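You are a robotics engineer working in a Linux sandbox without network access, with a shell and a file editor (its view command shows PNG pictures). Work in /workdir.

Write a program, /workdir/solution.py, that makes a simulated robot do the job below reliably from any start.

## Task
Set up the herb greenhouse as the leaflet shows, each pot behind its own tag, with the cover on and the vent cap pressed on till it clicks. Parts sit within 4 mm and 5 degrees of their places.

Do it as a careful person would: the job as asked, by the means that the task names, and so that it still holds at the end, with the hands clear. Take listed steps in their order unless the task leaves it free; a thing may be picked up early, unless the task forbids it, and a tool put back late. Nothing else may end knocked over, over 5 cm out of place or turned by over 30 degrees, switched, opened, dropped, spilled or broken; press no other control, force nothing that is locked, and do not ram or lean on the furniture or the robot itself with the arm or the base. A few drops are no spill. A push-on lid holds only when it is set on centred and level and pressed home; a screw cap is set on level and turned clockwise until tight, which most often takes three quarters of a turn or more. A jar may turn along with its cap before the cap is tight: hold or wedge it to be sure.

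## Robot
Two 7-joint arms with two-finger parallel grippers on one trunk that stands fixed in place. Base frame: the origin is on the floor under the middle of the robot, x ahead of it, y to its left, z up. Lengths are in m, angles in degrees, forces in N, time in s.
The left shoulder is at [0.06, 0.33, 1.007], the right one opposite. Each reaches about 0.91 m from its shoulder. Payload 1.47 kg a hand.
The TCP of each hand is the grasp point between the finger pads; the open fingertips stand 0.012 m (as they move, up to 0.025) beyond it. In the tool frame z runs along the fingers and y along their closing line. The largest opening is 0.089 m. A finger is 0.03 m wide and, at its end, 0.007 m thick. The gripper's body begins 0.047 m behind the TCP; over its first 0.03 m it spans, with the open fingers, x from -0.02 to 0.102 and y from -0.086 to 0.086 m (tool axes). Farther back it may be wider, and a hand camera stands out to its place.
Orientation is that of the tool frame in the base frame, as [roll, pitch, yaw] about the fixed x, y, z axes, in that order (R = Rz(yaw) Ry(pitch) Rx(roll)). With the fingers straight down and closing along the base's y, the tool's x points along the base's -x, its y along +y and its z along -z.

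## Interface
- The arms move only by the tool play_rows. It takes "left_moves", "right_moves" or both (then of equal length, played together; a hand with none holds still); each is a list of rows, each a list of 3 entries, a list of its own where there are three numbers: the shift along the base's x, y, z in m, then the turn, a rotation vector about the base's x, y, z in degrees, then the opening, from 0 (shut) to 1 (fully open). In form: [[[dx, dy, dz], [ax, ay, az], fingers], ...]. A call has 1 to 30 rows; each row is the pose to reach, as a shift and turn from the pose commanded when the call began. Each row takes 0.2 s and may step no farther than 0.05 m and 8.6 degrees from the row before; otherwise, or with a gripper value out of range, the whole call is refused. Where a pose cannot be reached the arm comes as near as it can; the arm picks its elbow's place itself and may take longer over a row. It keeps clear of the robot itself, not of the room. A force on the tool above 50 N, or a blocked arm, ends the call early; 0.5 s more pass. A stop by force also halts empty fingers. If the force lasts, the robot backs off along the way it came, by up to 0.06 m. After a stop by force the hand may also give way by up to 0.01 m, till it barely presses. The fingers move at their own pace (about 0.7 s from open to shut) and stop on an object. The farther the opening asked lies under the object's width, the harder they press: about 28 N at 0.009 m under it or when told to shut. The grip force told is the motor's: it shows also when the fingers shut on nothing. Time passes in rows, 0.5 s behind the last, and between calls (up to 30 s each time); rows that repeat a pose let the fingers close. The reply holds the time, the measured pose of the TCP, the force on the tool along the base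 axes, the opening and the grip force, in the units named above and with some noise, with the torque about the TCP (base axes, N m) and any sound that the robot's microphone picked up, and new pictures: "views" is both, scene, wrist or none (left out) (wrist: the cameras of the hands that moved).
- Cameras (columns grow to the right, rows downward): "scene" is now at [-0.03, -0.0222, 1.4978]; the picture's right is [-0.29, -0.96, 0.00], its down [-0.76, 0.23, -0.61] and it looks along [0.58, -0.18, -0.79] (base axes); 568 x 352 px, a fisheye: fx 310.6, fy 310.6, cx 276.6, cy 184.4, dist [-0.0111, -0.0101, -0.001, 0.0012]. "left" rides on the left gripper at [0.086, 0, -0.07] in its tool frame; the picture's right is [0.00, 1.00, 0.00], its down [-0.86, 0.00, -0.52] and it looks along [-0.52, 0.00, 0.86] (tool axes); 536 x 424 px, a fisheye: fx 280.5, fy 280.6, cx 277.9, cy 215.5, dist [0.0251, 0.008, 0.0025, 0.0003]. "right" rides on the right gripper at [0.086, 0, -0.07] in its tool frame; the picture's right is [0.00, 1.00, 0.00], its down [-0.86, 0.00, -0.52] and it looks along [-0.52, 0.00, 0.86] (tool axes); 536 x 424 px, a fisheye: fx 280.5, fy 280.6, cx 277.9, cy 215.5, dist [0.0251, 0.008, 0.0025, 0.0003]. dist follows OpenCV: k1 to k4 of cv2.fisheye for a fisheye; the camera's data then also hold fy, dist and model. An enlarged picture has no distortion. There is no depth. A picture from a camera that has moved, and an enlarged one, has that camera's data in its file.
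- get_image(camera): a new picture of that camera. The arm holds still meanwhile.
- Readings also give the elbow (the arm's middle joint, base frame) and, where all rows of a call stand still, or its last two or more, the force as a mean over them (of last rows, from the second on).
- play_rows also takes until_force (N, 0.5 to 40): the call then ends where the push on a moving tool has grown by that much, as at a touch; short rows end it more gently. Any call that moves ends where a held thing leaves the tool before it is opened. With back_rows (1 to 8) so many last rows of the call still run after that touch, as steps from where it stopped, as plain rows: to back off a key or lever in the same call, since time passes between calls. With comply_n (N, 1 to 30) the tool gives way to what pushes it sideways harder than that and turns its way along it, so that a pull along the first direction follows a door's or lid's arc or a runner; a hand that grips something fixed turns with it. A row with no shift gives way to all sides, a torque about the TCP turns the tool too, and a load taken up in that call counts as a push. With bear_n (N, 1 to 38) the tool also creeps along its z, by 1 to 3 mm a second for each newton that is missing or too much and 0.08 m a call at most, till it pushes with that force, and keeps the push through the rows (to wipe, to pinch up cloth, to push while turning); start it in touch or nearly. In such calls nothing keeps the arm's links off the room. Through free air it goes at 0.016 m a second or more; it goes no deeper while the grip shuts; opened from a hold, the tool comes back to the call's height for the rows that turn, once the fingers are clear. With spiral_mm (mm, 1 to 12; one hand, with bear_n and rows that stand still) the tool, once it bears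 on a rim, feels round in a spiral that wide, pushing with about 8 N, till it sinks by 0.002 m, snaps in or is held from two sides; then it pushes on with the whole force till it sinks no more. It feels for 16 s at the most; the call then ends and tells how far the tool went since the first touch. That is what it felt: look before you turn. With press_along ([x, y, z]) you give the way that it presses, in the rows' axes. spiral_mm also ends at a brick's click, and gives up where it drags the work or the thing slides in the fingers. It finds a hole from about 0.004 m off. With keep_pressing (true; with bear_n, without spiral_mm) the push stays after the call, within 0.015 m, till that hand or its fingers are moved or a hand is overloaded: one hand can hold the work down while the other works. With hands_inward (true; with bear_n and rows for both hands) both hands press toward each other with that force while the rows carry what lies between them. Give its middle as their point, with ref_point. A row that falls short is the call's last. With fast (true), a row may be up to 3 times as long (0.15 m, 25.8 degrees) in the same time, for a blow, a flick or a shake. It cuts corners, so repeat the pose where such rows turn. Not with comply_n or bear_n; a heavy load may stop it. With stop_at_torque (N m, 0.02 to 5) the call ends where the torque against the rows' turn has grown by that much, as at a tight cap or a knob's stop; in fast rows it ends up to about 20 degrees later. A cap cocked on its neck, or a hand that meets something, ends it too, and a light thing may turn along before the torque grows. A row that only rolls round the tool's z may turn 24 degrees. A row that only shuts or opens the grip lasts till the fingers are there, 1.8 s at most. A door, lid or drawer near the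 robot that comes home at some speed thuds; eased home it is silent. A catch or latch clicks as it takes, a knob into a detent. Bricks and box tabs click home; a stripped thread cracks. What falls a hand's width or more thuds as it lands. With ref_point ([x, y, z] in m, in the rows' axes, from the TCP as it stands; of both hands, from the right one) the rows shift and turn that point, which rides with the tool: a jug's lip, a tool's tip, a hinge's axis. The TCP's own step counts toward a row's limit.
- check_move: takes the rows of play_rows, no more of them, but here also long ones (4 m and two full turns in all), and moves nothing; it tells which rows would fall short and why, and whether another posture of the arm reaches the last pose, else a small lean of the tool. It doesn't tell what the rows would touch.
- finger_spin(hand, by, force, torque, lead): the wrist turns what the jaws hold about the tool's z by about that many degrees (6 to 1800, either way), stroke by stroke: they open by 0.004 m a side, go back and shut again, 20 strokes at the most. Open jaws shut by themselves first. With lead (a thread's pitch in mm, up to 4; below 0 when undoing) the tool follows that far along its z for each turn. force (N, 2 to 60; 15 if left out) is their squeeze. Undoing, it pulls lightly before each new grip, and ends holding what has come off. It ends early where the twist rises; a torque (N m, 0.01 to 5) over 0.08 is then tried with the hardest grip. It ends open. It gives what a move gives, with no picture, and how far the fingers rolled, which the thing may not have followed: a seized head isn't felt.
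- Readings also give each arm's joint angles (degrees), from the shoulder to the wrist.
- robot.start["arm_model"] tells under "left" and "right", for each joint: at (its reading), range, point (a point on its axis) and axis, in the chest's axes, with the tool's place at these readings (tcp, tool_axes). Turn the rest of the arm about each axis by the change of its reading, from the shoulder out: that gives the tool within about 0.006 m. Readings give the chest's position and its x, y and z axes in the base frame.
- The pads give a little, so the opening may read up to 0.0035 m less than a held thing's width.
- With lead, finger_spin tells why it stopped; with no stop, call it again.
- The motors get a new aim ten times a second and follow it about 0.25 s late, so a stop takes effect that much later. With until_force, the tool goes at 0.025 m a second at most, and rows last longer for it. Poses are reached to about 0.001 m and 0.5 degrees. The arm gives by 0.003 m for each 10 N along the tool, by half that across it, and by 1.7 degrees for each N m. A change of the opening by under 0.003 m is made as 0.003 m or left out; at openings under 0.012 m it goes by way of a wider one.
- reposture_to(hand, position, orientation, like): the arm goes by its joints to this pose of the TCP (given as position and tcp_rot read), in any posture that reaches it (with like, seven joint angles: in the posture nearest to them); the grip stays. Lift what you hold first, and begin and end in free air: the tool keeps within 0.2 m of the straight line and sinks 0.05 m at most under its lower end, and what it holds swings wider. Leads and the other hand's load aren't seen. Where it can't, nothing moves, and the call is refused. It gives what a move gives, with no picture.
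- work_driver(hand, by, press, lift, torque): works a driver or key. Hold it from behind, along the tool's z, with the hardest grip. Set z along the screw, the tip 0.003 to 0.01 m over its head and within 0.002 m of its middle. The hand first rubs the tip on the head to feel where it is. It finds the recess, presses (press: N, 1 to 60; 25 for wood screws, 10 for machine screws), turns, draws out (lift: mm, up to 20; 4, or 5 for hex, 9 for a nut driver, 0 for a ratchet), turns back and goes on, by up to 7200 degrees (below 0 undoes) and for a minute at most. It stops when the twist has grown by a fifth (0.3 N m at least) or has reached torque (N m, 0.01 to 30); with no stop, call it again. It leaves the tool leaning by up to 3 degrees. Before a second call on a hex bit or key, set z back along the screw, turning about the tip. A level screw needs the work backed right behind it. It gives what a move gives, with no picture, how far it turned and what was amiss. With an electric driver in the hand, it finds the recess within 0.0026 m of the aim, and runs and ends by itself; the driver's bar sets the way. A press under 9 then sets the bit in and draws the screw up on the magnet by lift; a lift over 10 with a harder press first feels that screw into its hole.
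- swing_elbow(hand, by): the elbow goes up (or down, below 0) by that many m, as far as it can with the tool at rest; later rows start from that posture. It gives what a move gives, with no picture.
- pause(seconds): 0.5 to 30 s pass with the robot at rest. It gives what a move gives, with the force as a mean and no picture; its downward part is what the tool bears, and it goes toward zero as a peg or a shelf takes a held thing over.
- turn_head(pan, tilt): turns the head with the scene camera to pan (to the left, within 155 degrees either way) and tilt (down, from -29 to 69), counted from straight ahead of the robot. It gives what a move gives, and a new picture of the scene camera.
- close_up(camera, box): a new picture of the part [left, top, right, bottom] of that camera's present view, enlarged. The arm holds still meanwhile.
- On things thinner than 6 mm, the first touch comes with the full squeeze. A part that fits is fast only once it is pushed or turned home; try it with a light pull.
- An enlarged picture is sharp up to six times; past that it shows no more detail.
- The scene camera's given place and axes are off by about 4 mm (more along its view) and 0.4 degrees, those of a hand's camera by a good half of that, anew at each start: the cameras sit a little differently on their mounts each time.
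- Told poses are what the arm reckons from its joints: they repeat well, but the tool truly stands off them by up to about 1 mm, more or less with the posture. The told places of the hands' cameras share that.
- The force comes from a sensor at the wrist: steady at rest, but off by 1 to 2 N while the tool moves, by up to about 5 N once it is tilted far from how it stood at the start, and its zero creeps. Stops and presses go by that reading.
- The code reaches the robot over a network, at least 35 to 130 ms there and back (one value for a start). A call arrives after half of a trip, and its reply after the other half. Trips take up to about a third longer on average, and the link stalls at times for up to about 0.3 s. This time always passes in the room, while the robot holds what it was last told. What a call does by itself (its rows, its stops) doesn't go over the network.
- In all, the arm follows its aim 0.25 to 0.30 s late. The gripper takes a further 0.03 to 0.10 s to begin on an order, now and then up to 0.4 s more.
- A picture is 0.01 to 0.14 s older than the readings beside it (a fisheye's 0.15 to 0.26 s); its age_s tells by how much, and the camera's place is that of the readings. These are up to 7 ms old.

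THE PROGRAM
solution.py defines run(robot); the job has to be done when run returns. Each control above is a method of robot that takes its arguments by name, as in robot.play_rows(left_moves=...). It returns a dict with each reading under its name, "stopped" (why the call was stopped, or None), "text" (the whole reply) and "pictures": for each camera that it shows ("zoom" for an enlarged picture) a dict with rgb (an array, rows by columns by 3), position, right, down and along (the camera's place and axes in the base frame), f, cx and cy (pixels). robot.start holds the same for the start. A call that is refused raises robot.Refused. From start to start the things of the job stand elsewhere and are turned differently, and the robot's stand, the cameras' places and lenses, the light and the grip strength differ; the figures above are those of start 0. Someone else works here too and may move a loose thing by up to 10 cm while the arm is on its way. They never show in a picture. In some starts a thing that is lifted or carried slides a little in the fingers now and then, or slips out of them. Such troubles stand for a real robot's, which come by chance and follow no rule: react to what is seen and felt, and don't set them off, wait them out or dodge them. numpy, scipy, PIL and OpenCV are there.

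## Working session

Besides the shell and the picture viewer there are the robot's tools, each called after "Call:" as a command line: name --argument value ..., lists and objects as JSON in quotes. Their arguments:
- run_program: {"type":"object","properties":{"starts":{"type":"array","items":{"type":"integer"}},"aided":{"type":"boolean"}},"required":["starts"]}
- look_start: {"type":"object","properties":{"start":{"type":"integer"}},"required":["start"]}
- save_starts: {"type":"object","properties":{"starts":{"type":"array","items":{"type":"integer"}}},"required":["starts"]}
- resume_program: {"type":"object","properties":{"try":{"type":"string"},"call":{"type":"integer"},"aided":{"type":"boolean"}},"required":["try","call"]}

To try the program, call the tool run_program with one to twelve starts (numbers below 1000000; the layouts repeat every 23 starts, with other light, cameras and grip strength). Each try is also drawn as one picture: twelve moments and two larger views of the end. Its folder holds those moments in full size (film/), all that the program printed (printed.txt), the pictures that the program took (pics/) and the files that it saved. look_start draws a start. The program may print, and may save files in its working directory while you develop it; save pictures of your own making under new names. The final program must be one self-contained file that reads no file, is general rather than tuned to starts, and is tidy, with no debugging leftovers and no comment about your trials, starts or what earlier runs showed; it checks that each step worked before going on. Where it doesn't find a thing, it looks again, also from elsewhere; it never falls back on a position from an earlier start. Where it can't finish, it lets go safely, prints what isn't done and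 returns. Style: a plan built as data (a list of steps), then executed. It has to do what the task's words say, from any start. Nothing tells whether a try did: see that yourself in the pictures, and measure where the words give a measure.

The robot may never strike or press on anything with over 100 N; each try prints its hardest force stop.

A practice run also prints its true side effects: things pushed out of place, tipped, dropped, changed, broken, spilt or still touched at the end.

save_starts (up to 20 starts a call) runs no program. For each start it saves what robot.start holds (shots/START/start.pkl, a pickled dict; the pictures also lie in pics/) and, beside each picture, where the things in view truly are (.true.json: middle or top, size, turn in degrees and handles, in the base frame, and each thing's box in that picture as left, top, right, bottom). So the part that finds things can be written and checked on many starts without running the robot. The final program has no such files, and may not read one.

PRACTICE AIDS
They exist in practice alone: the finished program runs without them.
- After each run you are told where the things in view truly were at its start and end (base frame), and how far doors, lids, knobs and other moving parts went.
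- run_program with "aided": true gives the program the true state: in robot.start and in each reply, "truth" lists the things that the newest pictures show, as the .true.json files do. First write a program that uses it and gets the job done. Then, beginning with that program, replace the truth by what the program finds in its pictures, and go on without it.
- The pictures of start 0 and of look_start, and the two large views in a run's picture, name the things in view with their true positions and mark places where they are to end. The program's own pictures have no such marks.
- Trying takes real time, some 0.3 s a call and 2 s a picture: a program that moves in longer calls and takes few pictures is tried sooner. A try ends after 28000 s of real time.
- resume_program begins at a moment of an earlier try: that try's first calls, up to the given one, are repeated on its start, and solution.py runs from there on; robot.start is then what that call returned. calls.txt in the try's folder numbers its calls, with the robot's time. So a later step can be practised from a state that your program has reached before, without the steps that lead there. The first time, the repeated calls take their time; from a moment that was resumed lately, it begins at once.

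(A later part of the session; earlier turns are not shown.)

```bash
cd /workdir; sed -n 351,700p src/h_job.py
```

```text
    def best(self):
        move = self.to_seat(self.part.pose)
        if move.cost > EASY:
            detour = self.to_better_place()
            move = cheapest([move, detour._replace(cost=detour.cost + 0.3)])
        if move.cost > AWKWARD and self.part.upset and self.part.shape.stable:
            move = cheapest([move, self.shove()])
        if move.cost > HOPELESS:
            raise Trouble(f"no hand can get at the {self.part.name}")
        return move


# ---------------------------------------------------------------- handling the parts

PRESS_LIMIT = 44
MOVES_PER_TRY = 5
SLIDE = 0.008


class Job(Workbench):
    def __init__(self, robot):
        super().__init__(robot)
        self.failures = []
        self.clicked = False

    def approach(self, part, move):
        """Brings the open hand over a part, looks at it once more and tells the tool's pose for the grip."""
        arm, hold, rest = move.arm, move.hold, part.rest
        chooser = Chooser(self, part)
        self.use(arm)
        arm.opening = hold.opening
        self.travel(arm, shifted(chooser.tool(part.pose, hold, move.lean), 0.05 * UP), descend=False)
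        view = self.masked(arm.look(around(part.pose, rest.close, 0.012)), part)
        spread = part.spread(0.002, 0 if rest.steady else 2, 2)
        pose = part.flipped(part.pose) if part.shape.vents and tilt_of(part.pose) > 90 else part.pose
        found = max((fit(part.views + [view], pose, rest.close, spread, reaches, hold.point)
                     for reaches in (FINE[1:], COARSE + FINE[2:])), key=merit)
        check = fit([view], found.pose, rest.close, part.spread(0.0003, 0, 0), (0.001,))
        if merit(check, 0.3) < POOR_FIT:
            raise Trouble(f"the {part.name} is no longer where it was")
        part.pose = found.pose @ inv(pose) @ part.pose
        return chooser.tool(part.pose, hold, move.lean)

    def shove(self, part, move):
        arm, push = move.arm, (move.target - part.pose)[:3, 3]
        start = shifted(self.approach(part, move), shove_inset(move.hold) * unit(push))
        path = place(start, hand_points(move.hold.opening)) + np.linspace(0 * push, push, 4)[:, None]
        lift = max(0, 0.001 - Relief(self.obstacles(part), self.table).gap(path).min())
        self.failures.append(start)
        part.upset = True
        if arm.move(shifted(start, 0.05 * UP), shifted(start, lift * UP), step=0.005, until_force=3):
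            arm.rise(-0.002)
        arm.move(shifted(arm.aim, push), step=0.004)
        arm.rise(0.05)
        part.pose = move.target

    def take(self, part, move):
        arm, hold = move.arm, move.hold
        goal = self.approach(part, move)
        self.failures.append(goal)
        flat = place(part.pose, hold.point)[2] < place(part.pose, part.skin)[:, 2].min() + 0.004
        if arm.move(shifted(goal, 0.04 * UP), shifted(goal, -0.004 * flat * UP), step=0.005, until_force=3):
            if arm.pose[2, 3] > goal[2, 3] + 0.004:
                raise Trouble(f"the fingers met something over the {part.name}")
            arm.rise(0.0005 if flat else 0.001)
        arm.grip(0)
        if abs(arm.width - hold.width + 0.001) > 0.004:
            raise Trouble(f"the fingers did not close on the {part.name}")
        self.failures.pop()
        arm.load, arm.hold, arm.held, part.upset = part, hold, inv(arm.pose) @ part.pose, True
        arm.held[1, 3] -= place(arm.held, hold.point)[1]
        arm.rise(0.03)

    def sight_load(self, arm, view):
        """Finds how the load sits in the fingers now."""
        part, pivot, outlines = arm.load, arm.hold.point, arm.load.shape.held
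        slides = [np.zeros(6)] + [s * step for step in np.diag([0.004] * 3 + [6] * 3) for s in (1, -1)]
        finds = []
        for slide in slides:
            found = fit([view], nudged(part.pose, slide, pivot), outlines, part.spread(0.002, 2, 3), FINE, pivot)
            if part.shape.vents:
                holes = part.vent_holes(view, found.pose)[1]
                found = fit([view], found.pose, outlines + holes, part.spread(0.002, 4, 1), FINE[2:], pivot)
            finds.append(Find(merit(found, 0.25) - 0.04 * slide.any(), found.pose, None))
            if finds[-1].score > SURE_FIT:
                break
        best = best_of(finds)
        if best.score < GOOD_FIT:
            raise Trouble(f"the {part.name} does not sit in the fingers as it should")
        part.pose, arm.held = best.pose, inv(arm.pose) @ best.pose

    def sight_trough(self, view):
        """Makes sure that the trough has not been moved meanwhile."""
        trough = self.trough
        found = fit([view], trough.pose, trough.shape.seated, (0.002, 0.002, 0, 0, 0, 1), COARSE)
        if found.support < SURE_FIT or apart(found.pose, trough.pose) > 0.003:
            find = best_of(self.search(view, trough, trough.pose[:3, 3], 0.12))
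            if find.score > max(GOOD_FIT, merit(found) + 0.05) and apart(find.pose, trough.pose) > 0.008:
                self.note(trough, find.pose)
            elif found.seen > 0.15 and found.support < POOR_FIT:
                raise Trouble("the trough is no longer where it was")

    def sight_seat(self, view, part):
        seat = part.seat_pose()
        found = fit([view.past(part.solids())], seat, part.setting.mark, (0.002, 0.002, 0, 0, 0, 0), FINE)
        if found.seen > 0.5 and found.support > 0.7:
            self.note(part.base, shifted(part.base.pose, (found.pose - seat)[:3, 3]))

    def over_seat(self, arm):
        """Takes a close look at the load and its seat."""
        part = arm.load
        view = arm.look(np.vstack([place(pose, part.skin) for pose in (part.pose, part.seat_pose())]))
        self.sight_load(arm, view)
        self.sight_seat(view, part)
        arm.aim = arm.pose

    def deliver(self, part, move):
        """Carries the load over its seat, lines it up and lowers it; a little aside if it meets an edge."""
        arm, setting, spin = move.arm, part.setting, inv(part.seat_pose()) @ move.target

        def tool(height, offset=(0, 0, 0)):
            return part.seat_pose() @ upright((*offset[:2], height), offset[2]) @ spin @ inv(arm.held)

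        nearer, higher = setting.standoff
        self.travel(arm, shifted(tool(higher), -nearer * turn(lean_of(tool(0))[0] * UP)[:, 0]))
        view = arm.look()
        self.sight_load(arm, view)
        self.sight_trough(view if part.shape.clear else view.past(part.solids()))
        self.sight_seat(view, part)
        if apart(arm.aim, tool(0)) > 0.003:
            self.travel(arm, tool(higher), descend=False)
        relief, entered = Relief(self.obstacles(part), self.table), False
        for offset in setting.offsets:
            for height in () if entered else setting.heights:
                arm.move(tool(height, offset), step=0.015, settle=3)
                self.over_seat(arm)
            brink = tool(part.height() if entered else setting.brink, offset)
            if not arm.move(brink, step=0.005, until_force=3) and not entered:
                arm.trim(brink)
            room = relief.gap(place(tool(0), hand_points(move.hold.release, move.hold.width)))
            lowest = np.clip(0.001 - room, setting.sink, setting.drop)
            arm.move(shifted(arm.aim, (lowest - part.height()) * UP), step=0.0025, until_force=3)
            enough = max(0, lowest) + setting.slack
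            if enough < part.height() < enough + SLIDE and not part.shape.clear:
                with suppress(Trouble):
                    self.over_seat(arm)
            if part.height() < enough:
                return self.let_go(arm, move.hold.release)
            entered = part.height() < setting.entry
            arm.rise(0.002 if entered else max(0.004, setting.heights[0] - part.height()))
        raise Trouble(f"the {part.name} does not go down on its seat")

    def set_down(self, arm, target):
        goal = target @ inv(arm.held)
        self.travel(arm, shifted(goal, 0.025 * UP))
        arm.move(shifted(goal, -0.014 * UP), step=0.003, until_force=2.5)
        self.let_go(arm, arm.hold.opening)

    def let_go(self, arm, opening):
        arm.load = None
        arm.grip(opening)
        arm.rise(0.05)

    def touch(self, point, azimuth):
        """Sets the shut fingers lightly down on a point, and tells how much higher than that they met something."""
        arm = self.worker
        poses = [pinch(point, 0, 0.0005, azimuth, tilt) for tilt in (18, 24, 30, 36)]
        top = next((pose for pose in poses if arm.strain(pose) < 0.6), poses[-1])
        arm.grip(0)
        self.travel(arm, shifted(top, 0.01 * UP))
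        if not arm.move(shifted(top, -0.006 * UP), step=0.003, until_force=3):
            raise Trouble("the fingers met nothing")
        return (arm.pose - top)[2, 3]

    def in_place(self, part, pose):
        seat = part.seat_pose()
        point = part.holds[0].point
        miss = place(pose, point) - place(seat, point)
        twist = min(abs(nearest(yaw_of(pose) - yaw_of(seat) - spin, 0, 360)) for spin in part.shape.spins)
        return (norm(miss[:2]) < 0.004 and -0.006 < miss[2] < 0.0035 and tilt_of(pose) < 4.5
                and (twist < 4.5 or part.shape.spins is ROUND))

    def seen_seated(self, part, view):
        seat = part.seat_pose()
        tilt = 1 if len(part.shape.seated) > 1 else 0
        found = fit([view], seat, part.shape.seated, part.spread(0.002, tilt, 2), FINE, part.holds[0].point)
        return found.pose if merit(found, 0.3) > GOOD_FIT and self.in_place(part, found.pose) else None

    # The steps of the plan, and their checks.

    def find_all(self, *parts):
        self.survey(*(part for part in parts if part.pose is None))

    def check_found(self, *parts):
        for part in parts:
            if part.pose is None:
                raise Trouble(f"the {part.name} is nowhere to be seen")

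    def find_each(self, *parts):
        for part in parts:
            if part.rest is None:
                self.find(part)

    def read_leaflet(self, trough):
        behind = box((0.22, 0.3), (-0.3, 0.3), (0, 0.27)) + trough.pose[:3, 3]
        view = View(close_up(self.robot, "scene", self.look_round(), behind))
        corners = paper_corners(view)
        herbs = herbs_on_leaflet(view, corners)
        self.fixtures["leaflet"] = leaning_sheet(view, corners, self.table)
        for herb, y in zip(herbs, BAYS):
            for kind in ("pot", "tag"):
                self.parts[f"{herb} {kind}"].seat[1, 3] = y

    def put(self, part):
        """Brings a part to its seat; by way of a free place where no grip suits both ends."""
        part.placed = False
        if not part.upset:
            self.use(Chooser(self, part).to_seat(part.pose).arm)
        if part.upset or part.base is self.trough:
            self.find(self.trough)
        for _ in range(MOVES_PER_TRY):
            self.find(part)
            if self.in_place(part, part.pose):
                return
            move = Chooser(self, part, self.failures).best()
            if move.purpose == "shove":
                self.shove(part, move)
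                continue
            self.take(part, move)
            if move.purpose == "seat":
                return self.deliver(part, move)
            self.set_down(move.arm, move.target)
        raise Trouble(f"the {part.name} can't be laid so that it can be put in")

    def check_seated(self, part):
        seat = part.seat_pose()
        frame = around(seat, part.shape.seated, 0.008)
        view = self.worker.look(frame)
        pose = self.seen_seated(part, view)
        if pose is None:
            arm = self.hover(part, frame.mean(0), 0.17 + 0.3 * part.radius, [view])
            pose = self.seen_seated(part, arm.look(frame))
        if pose is None:
            part.placed = False
            raise Trouble(f"the {part.name} does not sit in its place")
        spot = place(pose, part.holds[0].point) - place(seat, part.holds[0].point)
        part.pose, part.placed, part.upset = shifted(seat, spot * (1, 1, 0)), True, False

    def check_closed(self, cover):
        """A cover that has caught on the rim looks much alike, so its height is felt too."""
        self.check_seated(cover)
        rise = self.touch(place(cover.pose, (0, 0.035, COVER_SIZE[2])), yaw_of(self.trough.pose))
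        self.worker.rise(0.04)
        if rise > 0.002:
            cover.placed, cover.upset = False, True
            raise Trouble("the cover stands on the rim")

    def press(self, cap):
        """Presses on the cap's middle with shut fingers, straight down, till it clicks."""
        arm, point = self.worker, place(cap.pose, CAP_HEIGHT * UP)
        self.touch(point, heading(point - arm.shoulder))
        rest, way = arm.force, np.zeros(6)
        while not self.clicked and arm.force[2] - rest[2] < PRESS_LIMIT and way[2] > -0.06:
            step = np.array([*(0.0004 * (arm.force - rest)[:2]), -0.003, 0, 0, 0])
            reply = arm.send([step / 2, step, step])
            self.clicked, way = bool(reply.get("heard")), way + step
            if reply["stopped"]:
                break
        if not reply["stopped"]:
            arm.send([-way * k / 6 for k in (1, 2, 3, 4, 5, 6, 6)])
        arm.aim = arm.pose
        arm.rise(0.05)
        arm.grip(FULL_OPENING)

    def check_clicked(self, cap):
        self.check_seated(cap)
        if not self.clicked:
            raise Trouble("the cap has not clicked")

    def look_over(self, *parts):
        """Puts back those parts that have not stayed in their places; a cover that lies on them is laid aside."""
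        cover = self.parts["cover"]
        if cover.upset:
            self.find(cover)
            if Relief(self.trough.solids(), self.table).under(place(cover.pose, cover.skin)).max() > self.table + 0.01:
                move = Chooser(self, cover, self.failures).to_better_place()
                if move.cost > HOPELESS:
                    raise Trouble("no hand can get at the cover")
                self.take(cover, move)
                self.set_down(move.arm, move.target)
        for part in parts:
            try:
                self.check_seated(part)
            except Trouble:
                part.upset = True
                self.put(part)
                self.check_seated(part)

    def check_placed(self, *parts):
        for part in parts:
            if not part.placed:
                raise Trouble(f"the {part.name} does not sit in its place")

    def unload(self, arm):
        """Sets the load down on a free place or, failing that, on whatever lies under it."""
        part, chooser = arm.load, Chooser(self, arm.load)
        picks = Picks(np.zeros((1, 4)), arm.pose[None], np.zeros(1))
        pitches = {0, 180 if part.shape.vents else 0, *part.shape.stable}
        move = cheapest(chooser.carry("aside", arm, part.pose, arm.hold, picks, target)
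                        for target in chooser.free_poses(pitches))
        with suppress(Trouble):
            if move.cost < HOPELESS:
                self.set_down(arm, move.target)
        if arm.load:
            height = place(part.pose, part.skin)[:, 2].min() - self.table
            with suppress(Trouble):
                arm.move(shifted(arm.aim, -(height + 0.005) * UP), step=0.005, until_force=2.5)
            self.let_go(arm, arm.hold.opening)

    def recover(self):
        """Empties the hand and lifts it clear. What has left it in the air is taken to have fallen straight."""
        arm = self.worker
        if arm and arm.load:
            self.unload(arm)
        elif arm and arm.width > arm.opening + 0.002:
            arm.grip(arm.width + 0.008)
        for part in self.parts.values():
            if part.upset and part.pose is not None:
                gap = Relief(self.obstacles(part), self.table + BOARD).gap(place(part.pose, part.skin))
                part.pose = shifted(part.pose, -max(0, gap) * UP)
        if arm:
            with suppress(Trouble):
                arm.rise(0.08 if arm.stuck else 0.02)

    def park(self):
        self.use(None)
```

```bash
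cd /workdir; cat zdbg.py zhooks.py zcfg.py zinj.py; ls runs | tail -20
```

```text
# ======== development wrapper
import pickle, time as _time, traceback
np.set_printoptions(precision=1, suppress=True, linewidth=200)
LOG = open('log.txt', 'w')
STORE = {'views': {}, 'marks': []}
S = dict(call=0, tcall=0, time=0.0, truth={}, job=None, depth=0)
TN = {'trough': 'herb trough', 'deck': 'pot deck', 'cover': 'clear cover', 'cap': 'vent cap'}
def log(*a):
    print(f"[{S['call']:3d} {S['time']:5.1f}]" + ' ' * S['depth'], *a, file=LOG, flush=True)
def ps(p): return 'None' if p is None else f'{p[:3,3]*1000} y{yaw_of(p):.1f} t{tilt_of(p):.1f}'
def vs(part, pose, key):
    t = STORE['views'][key][2].get(TN.get(part.name, part.name))
    if t is None or pose is None: return ''
    mid = place(pose, part.centre)
    return f"| err {(mid - t['centre'])*1000} yaw {nearest(yaw_of(pose) - t['yaw'] - 90, 0, 180) if part.shape.spins is not ROUND else 0:.1f} true tilt {t['tilt']}"
class Spy:
    def __init__(s, robot): s.r = robot; s.start = robot.start; s.Refused = robot.Refused
    def __getattr__(s, name):
        def call(**k):
            S['call'] += 1
            try: r = getattr(s.r, name)(**k)
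            except s.Refused as e:
                log('REFUSED', name, e); raise
            S['time'] = r.get('time', S['time'])
            for t in r.get('truth', []) or []: S['truth'][t['name']] = (t, S['call']); S['tcall'] = S['call']
            if name in ('play_rows', 'reposture_to'):
                side = k.get('hand') or ('left' if 'left_moves' in k else 'right')
                log('.', side[0], name[:4], len(k.get(side + '_moves', [])), np.array(r[side + '_position']) * 1000, 'w', r[side + '_width'], 'g', r[side + '_grasp_force'], 'F', np.array(r[side + '_wrist_force']),
                    np.array(r[side + '_joint angles']).round().astype(int), (r['stopped'] or '')[:70], 'HEARD ' + str(r['heard']) if r.get('heard') else '')
            elif r.get('heard'): log('HEARD', r['heard'])
            return r
        return call
_vinit = View.__init__
def bare(v): return {a: b for a, b in v.__dict__.items() if a not in ('rgb', 'fields')}
def vinit(self, picture, *a, **k):
    _vinit(self, picture, *a, **k)
    self.key = S['call']
    if S['call']: STORE['views'][self.key] = (cv2.imencode('.png', self.rgb.astype(np.uint8))[1], bare(self), {n: t for n, (t, w) in S['truth'].items() if w == S['tcall']})
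View.__init__ = vinit
FITS = []
class Stub:
    def __init__(s, v): s.key, s.blockers, s.pose, s.from_afar = v.key, v.blockers, v.pose, v.from_afar
_fit = fit
def fit(views, pose, outlines, *a, **k):
    f = _fit(views, pose, outlines, *a, **k); FITS.append(([Stub(v) for v in views], pose, outlines, f)); return f
def mark(label, view, pose, outlines):
    STORE['views'][view.key][1]['pose'] = view.pose
    if pose is not None: STORE['marks'].append((label, view.key, pose, [tuple(o) for o in outlines], view.blockers))
def wrap(cls, name, after=None, before=None):
    f = getattr(cls, name)
    def g(self, *a, **k):
        n0 = len(FITS); out = None
        if before: log(before(self, *a, **k))
        S['depth'] += 1
        try:
            out = f(self, *a, **k); return out
        except Trouble as e:
            log('TROUBLE in', name, e); raise
        finally:
            S['depth'] -= 1
            if after:
                try: after(self, out, FITS[n0:], *a, **k)
                except Exception: log('dbg', traceback.format_exc()[-300:])
    setattr(cls, name, g)
def a_search(self, out, fits, view, part, *a, **k):
    if not out: return log('search', part.name, 'nothing')
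    o = out[0]
    log('search', part.name, f'{o.score:.2f}', 'rest', part.shape.rests.index(o.rest) if False else [r is o.rest for r in part.shape.rests].index(True), ps(o.pose), vs(part, o.pose, view.key))
    if o.score > 0.4 or not view.from_afar: mark('search ' + part.name, view, o.pose, o.rest.outlines)
def fitlog(label, part, fits, n=2):
    for views, p0, outl, f in sorted(fits, key=lambda x: -x[3].support)[:n]:
        log(label, part.name, f'sup {f.support:.2f} seen {f.seen:.2f} moved', between(p0, f.pose) * ([1000] * 3 + [1] * 3), '' if label == 'seat' else vs(part, f.pose, views[-1].key))
        mark(f'{label} {part.name}', views[-1], f.pose, outl)
wrap(Workbench, 'search', a_search)
_run = run
def run(robot):
    t0 = _time.process_time()
    try: _run(Spy(robot))
    except Exception: print(traceback.format_exc()[-900:])
    finally:
        import resource; log('end; cpu', _time.process_time() - t0, 'MB', resource.getrusage(0).ru_maxrss // 1024)
        pickle.dump(STORE, open('store.pkl', 'wb'))
        print('calls', S['call'], 'time', S['time'])
def mv_(m): return f'{m.purpose} {m.cost:.2f} {m.arm.side[0]} {m.lean} -> {ps(m.target)}' if m.arm else 'none'
wrap(Arm, 'calibrate', lambda s, o, fits, v: log('calibrate', f'{fits[0][3].support:.2f}', between(CAMERA_MOUNT, s.mount) * ([1000] * 3 + [1] * 3)))
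wrap(Job, 'put', None, lambda s, p: f'=== PUT {p.name}')
def a_closer(s, o, f, part, guess, wide):
    find, views = o
    log('closer', part.name, f'{find.score:.2f}', 'rest', [r is find.rest for r in part.shape.rests].index(True), ps(find.pose), vs(part, find.pose, views[-1].key))
    for v in views: mark('closer ' + part.name, v, find.pose, find.rest.outlines)
wrap(Workbench, 'look_closer', a_closer)
wrap(Workbench, 'right_way_up', lambda s, o, f, v, p, q: p.shape.vents and log('way up', ps(o), vs(p, o, v[-1].key)))
wrap(Job, 'look_over', None, lambda s, *p: '=== LOOK OVER')
wrap(Job, 'approach', lambda s, o, f, p, m: f and (fitlog('take', p, f[:2], 1) or log(f'   check sup {f[2][3].support:.2f} seen {f[2][3].seen:.2f}')), lambda s, p, m: f'TAKE {p.name} {mv_(m)}')
wrap(Job, 'sight_load', lambda s, o, f, arm, v: fitlog(f'load({len(f)})', arm.load, f, 1))
wrap(Job, 'sight_trough', lambda s, o, f, v: fitlog('trough', s.trough, f[:1], 1))
wrap(Job, 'sight_seat', lambda s, o, f, v, p: p.setting.mark and fitlog('seat', p.base, [(a, b, c, d) for a, b, c, d in f], 1))
wrap(Job, 'let_go', None, lambda s, arm, o: f'let go {arm.load.name} over seat {(arm.load.pose - arm.load.seat_pose())[:3,3]*1000}')
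wrap(Job, 'check_seated', lambda s, o, f, p: fitlog('seated', p, f, 2))
wrap(Job, 'press', None, lambda s, p: '=== PRESS')
wrap(Job, 'recover', None, lambda s: '=== RECOVER')
wrap(Job, 'set_down', None, lambda s, arm, t: f'SET DOWN {ps(t)}')
PLAN[:] = [s._replace(action=getattr(Job, s.action.__name__), check=getattr(Job, s.check.__name__)) for s in PLAN]
wrap(Job, 'touch', lambda s, o, f, p, a: log('touch', None if o is None else round(o * 1000, 1)))
def a_trim(s, o, f, goal):
    pts = place(s.held, s.load.skin); log('trim left', (np.abs(place(goal, pts) - place(s.pose, pts)).max(0) * 1000).round(2).tolist(), 'calls', S['call'] - S['c0'])
def b_trim(s, goal):
    pts = place(s.held, s.load.skin); S['c0'] = S['call']; return f"trim {s.load.name} {(np.abs(place(goal, pts) - place(s.pose, pts)).max(0) * 1000).round(2).tolist()}"
wrap(Arm, 'trim', a_trim, b_trim)
INJECT = {'deck': 1, 'pot': 1, 'tag': 1, 'cover': 1, 'cap': 1}; SEED = 1; WHEN = (0.0, 0.9)
# ---- practice only: open the fingers on the way, to rehearse picking fallen parts up again
import os
INJ = dict(left=dict(INJECT), rng=None)
_travel = Workbench.travel
def travel(self, arm, goal, **kw):
    if INJ['rng'] is None: INJ['rng'] = np.random.default_rng(SEED + int(abs(self.trough.pose[1, 3]) * 1e6) if self.trough.pose is not None else SEED)
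    key = arm.load and next((k for k in INJ['left'] if k in arm.load.name and INJ['left'][k] > 0 and (k, arm.load.name) not in INJ), None)
    if not key: return _travel(self, arm, goal, **kw)
    INJ[(key, arm.load.name)] = True
    rng, play = INJ['rng'], arm.play
    def fake(poses, **k):
        n = int(rng.uniform(*WHEN) * len(poses)); poses = [arm.aim] + list(poses); rows = poses[1:n + 1]; last = poses[n]
        tw = np.append(np.zeros(3), rng.normal(size=3) * (1, 1, 0.5)); tw *= 7 / norm(tw)
        rows += [nudged(last, tw * j) for j in range(1, rng.integers(1, 5))]
        more = poses[min(n + 1, len(poses) - 1)][:3, 3] - last[:3, 3]; end = rows[-1] if rows else last
        f = lambda p, o: [between(arm.aim, p)[:3].tolist(), between(arm.aim, p)[3:].tolist(), o]
        R = [f(p, 0.0) for p in rows][:26] + [f(shifted(end, more * (1, 1, 0) * j + 0.004 * j * UP), min(1, arm.hold.opening / FULL_OPENING)) for j in (1, 2, 2, 2)]
        log('INJECT DROP', arm.load.name, n, len(poses))
        arm.read(self.robot.play_rows(**{arm.side + '_moves': R})); arm.aim = arm.pose
        part, arm.load = arm.load, None; arm.opening = arm.hold.opening
        raise Trouble(f'(injected) {part.name} dropped')
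    arm.play = fake
    try: _travel(self, arm, goal, **kw)
    finally: del arm.play
Workbench.travel = travel
031_start29
031_start30
031_start31
031_start32
031_start33
031_start34
032_start29
032_start30
033_start28
033_start30
034_start28
034_start29
034_start30
034_start33
035_start29
035_start30
035_start32
035_start34
035_start46
035_start47
```

```bash
cd /workdir; for r in runs/035*; do echo == $r; grep -h -E "trim|touch" $r/log.txt | cut -c1-170 | head -40; done | head -150
```

```text
== runs/035_start29
[ 50  91.7]  trim deck [0.42, 0.22, 0.92]
[ 52  93.6]  trim left [0.29, 0.36, 0.4] calls 2
[ 71 127.5]  trim basil pot [0.43, 0.25, 0.31]
[ 72 128.5]  trim left [0.2, 0.22, 0.26] calls 1
[ 89 158.4]  trim chives pot [0.79, 0.74, 0.99]
[ 95 164.2]  trim left [0.41, 0.48, 0.49] calls 6
[112 195.0]  trim sage pot [0.32, 0.49, 0.66]
[113 196.0]  trim left [0.37, 0.32, 0.46] calls 1
[131 225.9]  trim basil tag [0.1, 0.52, 0.43]
[137 231.8]  trim left [0.73, 0.82, 0.35] calls 6
[155 259.9]  trim chives tag [0.4, 0.62, 0.43]
[158 262.8]  trim left [0.39, 0.09, 0.19] calls 3
[176 292.6]  trim sage tag [0.23, 0.2, 0.08]
[176 292.6]  trim left [0.23, 0.2, 0.08] calls 0
[202 334.7]  trim cover [0.75, 0.47, 0.57]
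[208 340.5]  trim left [1.33, 1.05, 0.6] calls 6
[215 352.6] touch -2.0
[231 383.1]  trim cap [0.44, 0.19, 0.17]
[235 387.0]  trim left [0.06, 0.19, 0.6] calls 4
[242 397.6]  touch -0.1
== runs/035_start30
[ 49  93.5]  trim deck [0.41, 0.44, 1.12]
[ 55  99.4]  trim left [0.59, 0.37, 0.39] calls 6
[ 74 133.4]  trim basil pot [0.59, 0.5, 0.19]
[ 76 135.4]  trim left [0.31, 0.32, 0.15] calls 2
[ 93 166.2]  trim chives pot [0.79, 0.22, 0.26]
[ 94 167.2]  trim left [0.36, 0.14, 0.51] calls 1
[111 198.1]  trim sage pot [0.26, 0.33, 0.39]
[111 198.1]  trim left [0.26, 0.33, 0.39] calls 0
[129 227.7]  trim basil tag [0.14, 0.43, 0.14]
[130 228.7]  trim left [0.1, 0.17, 0.15] calls 1
[148 256.9]  trim chives tag [0.16, 0.49, 0.31]
[149 257.9]  trim left [0.07, 0.23, 0.41] calls 1
[167 287.1]  trim sage tag [0.04, 0.33, 0.1]
[167 287.1]  trim left [0.04, 0.33, 0.1] calls 0
[193 328.4]  trim cover [0.8, 0.86, 0.85]
[199 334.2]  trim left [1.68, 0.54, 0.65] calls 6
[206 346.1] touch -1.0
[222 378.0]  trim cap [0.25, 0.19, 0.46]
[222 378.0]  trim left [0.25, 0.19, 0.46] calls 0
[229 388.7]  touch 0.6
== runs/035_start32
[ 48  94.6]  trim deck [0.45, 0.08, 0.57]
[ 50  96.6]  trim left [0.14, 0.38, 0.07] calls 2
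[ 69 131.5]  trim basil pot [0.52, 0.8, 0.33]
[ 70 132.5]  trim left [0.35, 0.31, 0.26] calls 1
[ 87 163.2]  trim chives pot [0.47, 0.33, 0.2]
[ 89 165.2]  trim left [0.31, 0.31, 0.15] calls 2
[106 197.3]  trim sage pot [0.48, 0.73, 0.39]
[107 198.3]  trim left [0.08, 0.34, 0.19] calls 1
[125 229.2]  trim basil tag [0.71, 0.42, 0.23]
[131 235.2]  trim left [0.44, 0.68, 0.78] calls 6
[149 264.9]  trim chives tag [0.49, 0.56, 0.76]
[155 270.9]  trim left [0.49, 0.56, 0.48] calls 6
[173 301.3]  trim sage tag [0.24, 0.55, 0.12]
[179 307.3]  trim left [0.36, 0.05, 0.12] calls 6
[205 351.4]  trim cover [0.51, 0.77, 0.55]
[210 356.4]  trim left [0.39, 0.16, 0.39] calls 5
[217 368.2] touch -1.7
[233 400.1]  trim cap [1.08, 0.71, 0.11]
[237 404.1]  trim left [0.14, 0.36, 0.14] calls 4
[244 414.7]  touch -0.5
== runs/035_start34
[ 50  97.0]  trim deck [0.25, 0.13, 0.94]
[ 50  97.0]  trim left [0.25, 0.13, 0.94] calls 0
[ 69 133.1]  trim basil pot [0.21, 0.4, 0.25]
[ 74 138.3]  trim left [0.36, 0.08, 0.13] calls 5
[ 91 170.3]  trim chives pot [0.42, 0.36, 0.2]
[ 93 172.4]  trim left [0.32, 0.17, 0.4] calls 2
[110 205.0]  trim sage pot [0.55, 0.77, 0.29]
[116 211.3]  trim left [0.55, 0.17, 0.19] calls 6
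[134 242.6]  trim basil tag [0.59, 0.5, 0.24]
[140 248.9]  trim left [0.61, 0.27, 0.2] calls 6
[158 278.4]  trim chives tag [0.25, 0.16, 0.09]
[158 278.4]  trim left [0.25, 0.16, 0.09] calls 0
[176 309.4]  trim sage tag [0.19, 0.23, 0.05]
[176 309.4]  trim left [0.19, 0.23, 0.05] calls 0
[203 353.2]  trim cover [0.74, 0.85, 0.45]
[204 354.2]  trim left [0.34, 0.33, 0.35] calls 1
[211 367.0] touch -1.2
[270 467.8] touch -1.2
[329 569.1] touch -1.1
[426 772.0] touch -1.2
[440 798.4]  trim cap [0.09, 0.4, 0.58]
[440 798.4]  trim left [0.09, 0.4, 0.58] calls 0
[447 809.6]  touch 0.3
== runs/035_start46
[ 52 103.4]  trim deck [0.7, 1.08, 0.45]
[ 58 109.8]  trim left [0.62, 0.4, 0.84] calls 6
[ 77 146.4]  trim basil pot [0.28, 0.53, 0.66]
[ 78 147.5]  trim left [0.34, 0.25, 0.25] calls 1
[ 95 178.8]  trim chives pot [0.36, 0.69, 0.52]
[101 185.3]  trim left [0.94, 1.19, 0.65] calls 6
[120 226.1]  trim sage pot [0.19, 0.39, 0.22]
[120 226.1]  trim left [0.19, 0.39, 0.22] calls 0
[140 263.8]  trim basil tag [1.11, 0.21, 0.46]
[142 266.0]  trim left [0.25, 0.18, 0.66] calls 2
[160 297.0]  trim chives tag [0.53, 0.09, 0.11]
[163 300.2]  trim left [0.37, 0.14, 0.93] calls 3
[181 331.6]  trim sage tag [0.56, 0.37, 0.53]
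[182 332.7]  trim left [0.35, 0.33, 0.45] calls 1
[208 376.9]  trim cover [1.07, 0.63, 0.38]
[210 379.1]  trim left [0.39, 0.31, 0.58] calls 2
[217 392.0] touch -1.6
[233 425.4]  trim cap [0.18, 0.61, 0.31]
[239 431.9]  trim left [0.71, 0.31, 0.81] calls 6
[245 439.4]  trim cap [0.37, 0.13, 0.52]
[245 439.4]  trim left [0.37, 0.13, 0.52] calls 0
[252 451.6]  touch -1.3
== runs/035_start47
[ 48  93.8]  trim deck [0.46, 0.32, 0.66]
[ 50  95.8]  trim left [0.32, 0.29, 0.98] calls 2
[ 56 102.8]  trim deck [0.37, 0.35, 0.7]
[ 56 102.8]  trim left [0.37, 0.35, 0.7] calls 0
[ 75 137.6]  trim basil pot [0.92, 0.24, 0.58]
[ 81 143.6]  trim left [0.37, 0.23, 0.32] calls 6
[ 98 173.9]  trim chives pot [0.32, 0.14, 0.22]
[ 98 173.9]  trim left [0.32, 0.14, 0.22] calls 0
[115 205.5]  trim sage pot [0.84, 0.79, 0.25]
[121 211.5]  trim left [0.85, 0.99, 0.36] calls 6
[139 241.9]  trim basil tag [0.82, 0.55, 0.21]
[141 243.9]  trim left [0.25, 0.21, 0.13] calls 2
[159 272.9]  trim chives tag [0.14, 0.4, 0.72]
[161 274.9]  trim left [0.34, 0.17, 0.33] calls 2
[179 305.1]  trim sage tag [0.27, 0.71, 0.15]
[180 306.1]  trim left [0.37, 0.28, 0.53] calls 1
[206 349.1]  trim cover [0.69, 0.86, 0.93]
[212 355.1]  trim left [1.53, 0.41, 0.53] calls 6
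[217 364.0]  trim cover [0.61, 0.27, 0.29]
[223 370.0]  trim left [1.88, 0.77, 0.37] calls 6
[228 378.8]  trim cover [0.54, 0.48, 0.75]
[234 384.7]  trim left [0.84, 0.38, 1.05] calls 6
[241 396.5] touch -1.3
[257 428.2]  trim cap [0.17, 0.31, 1.01]
[257 428.2]  trim left [0.17, 0.31, 1.01] calls 0
[264 438.9]  touch 0.5
```

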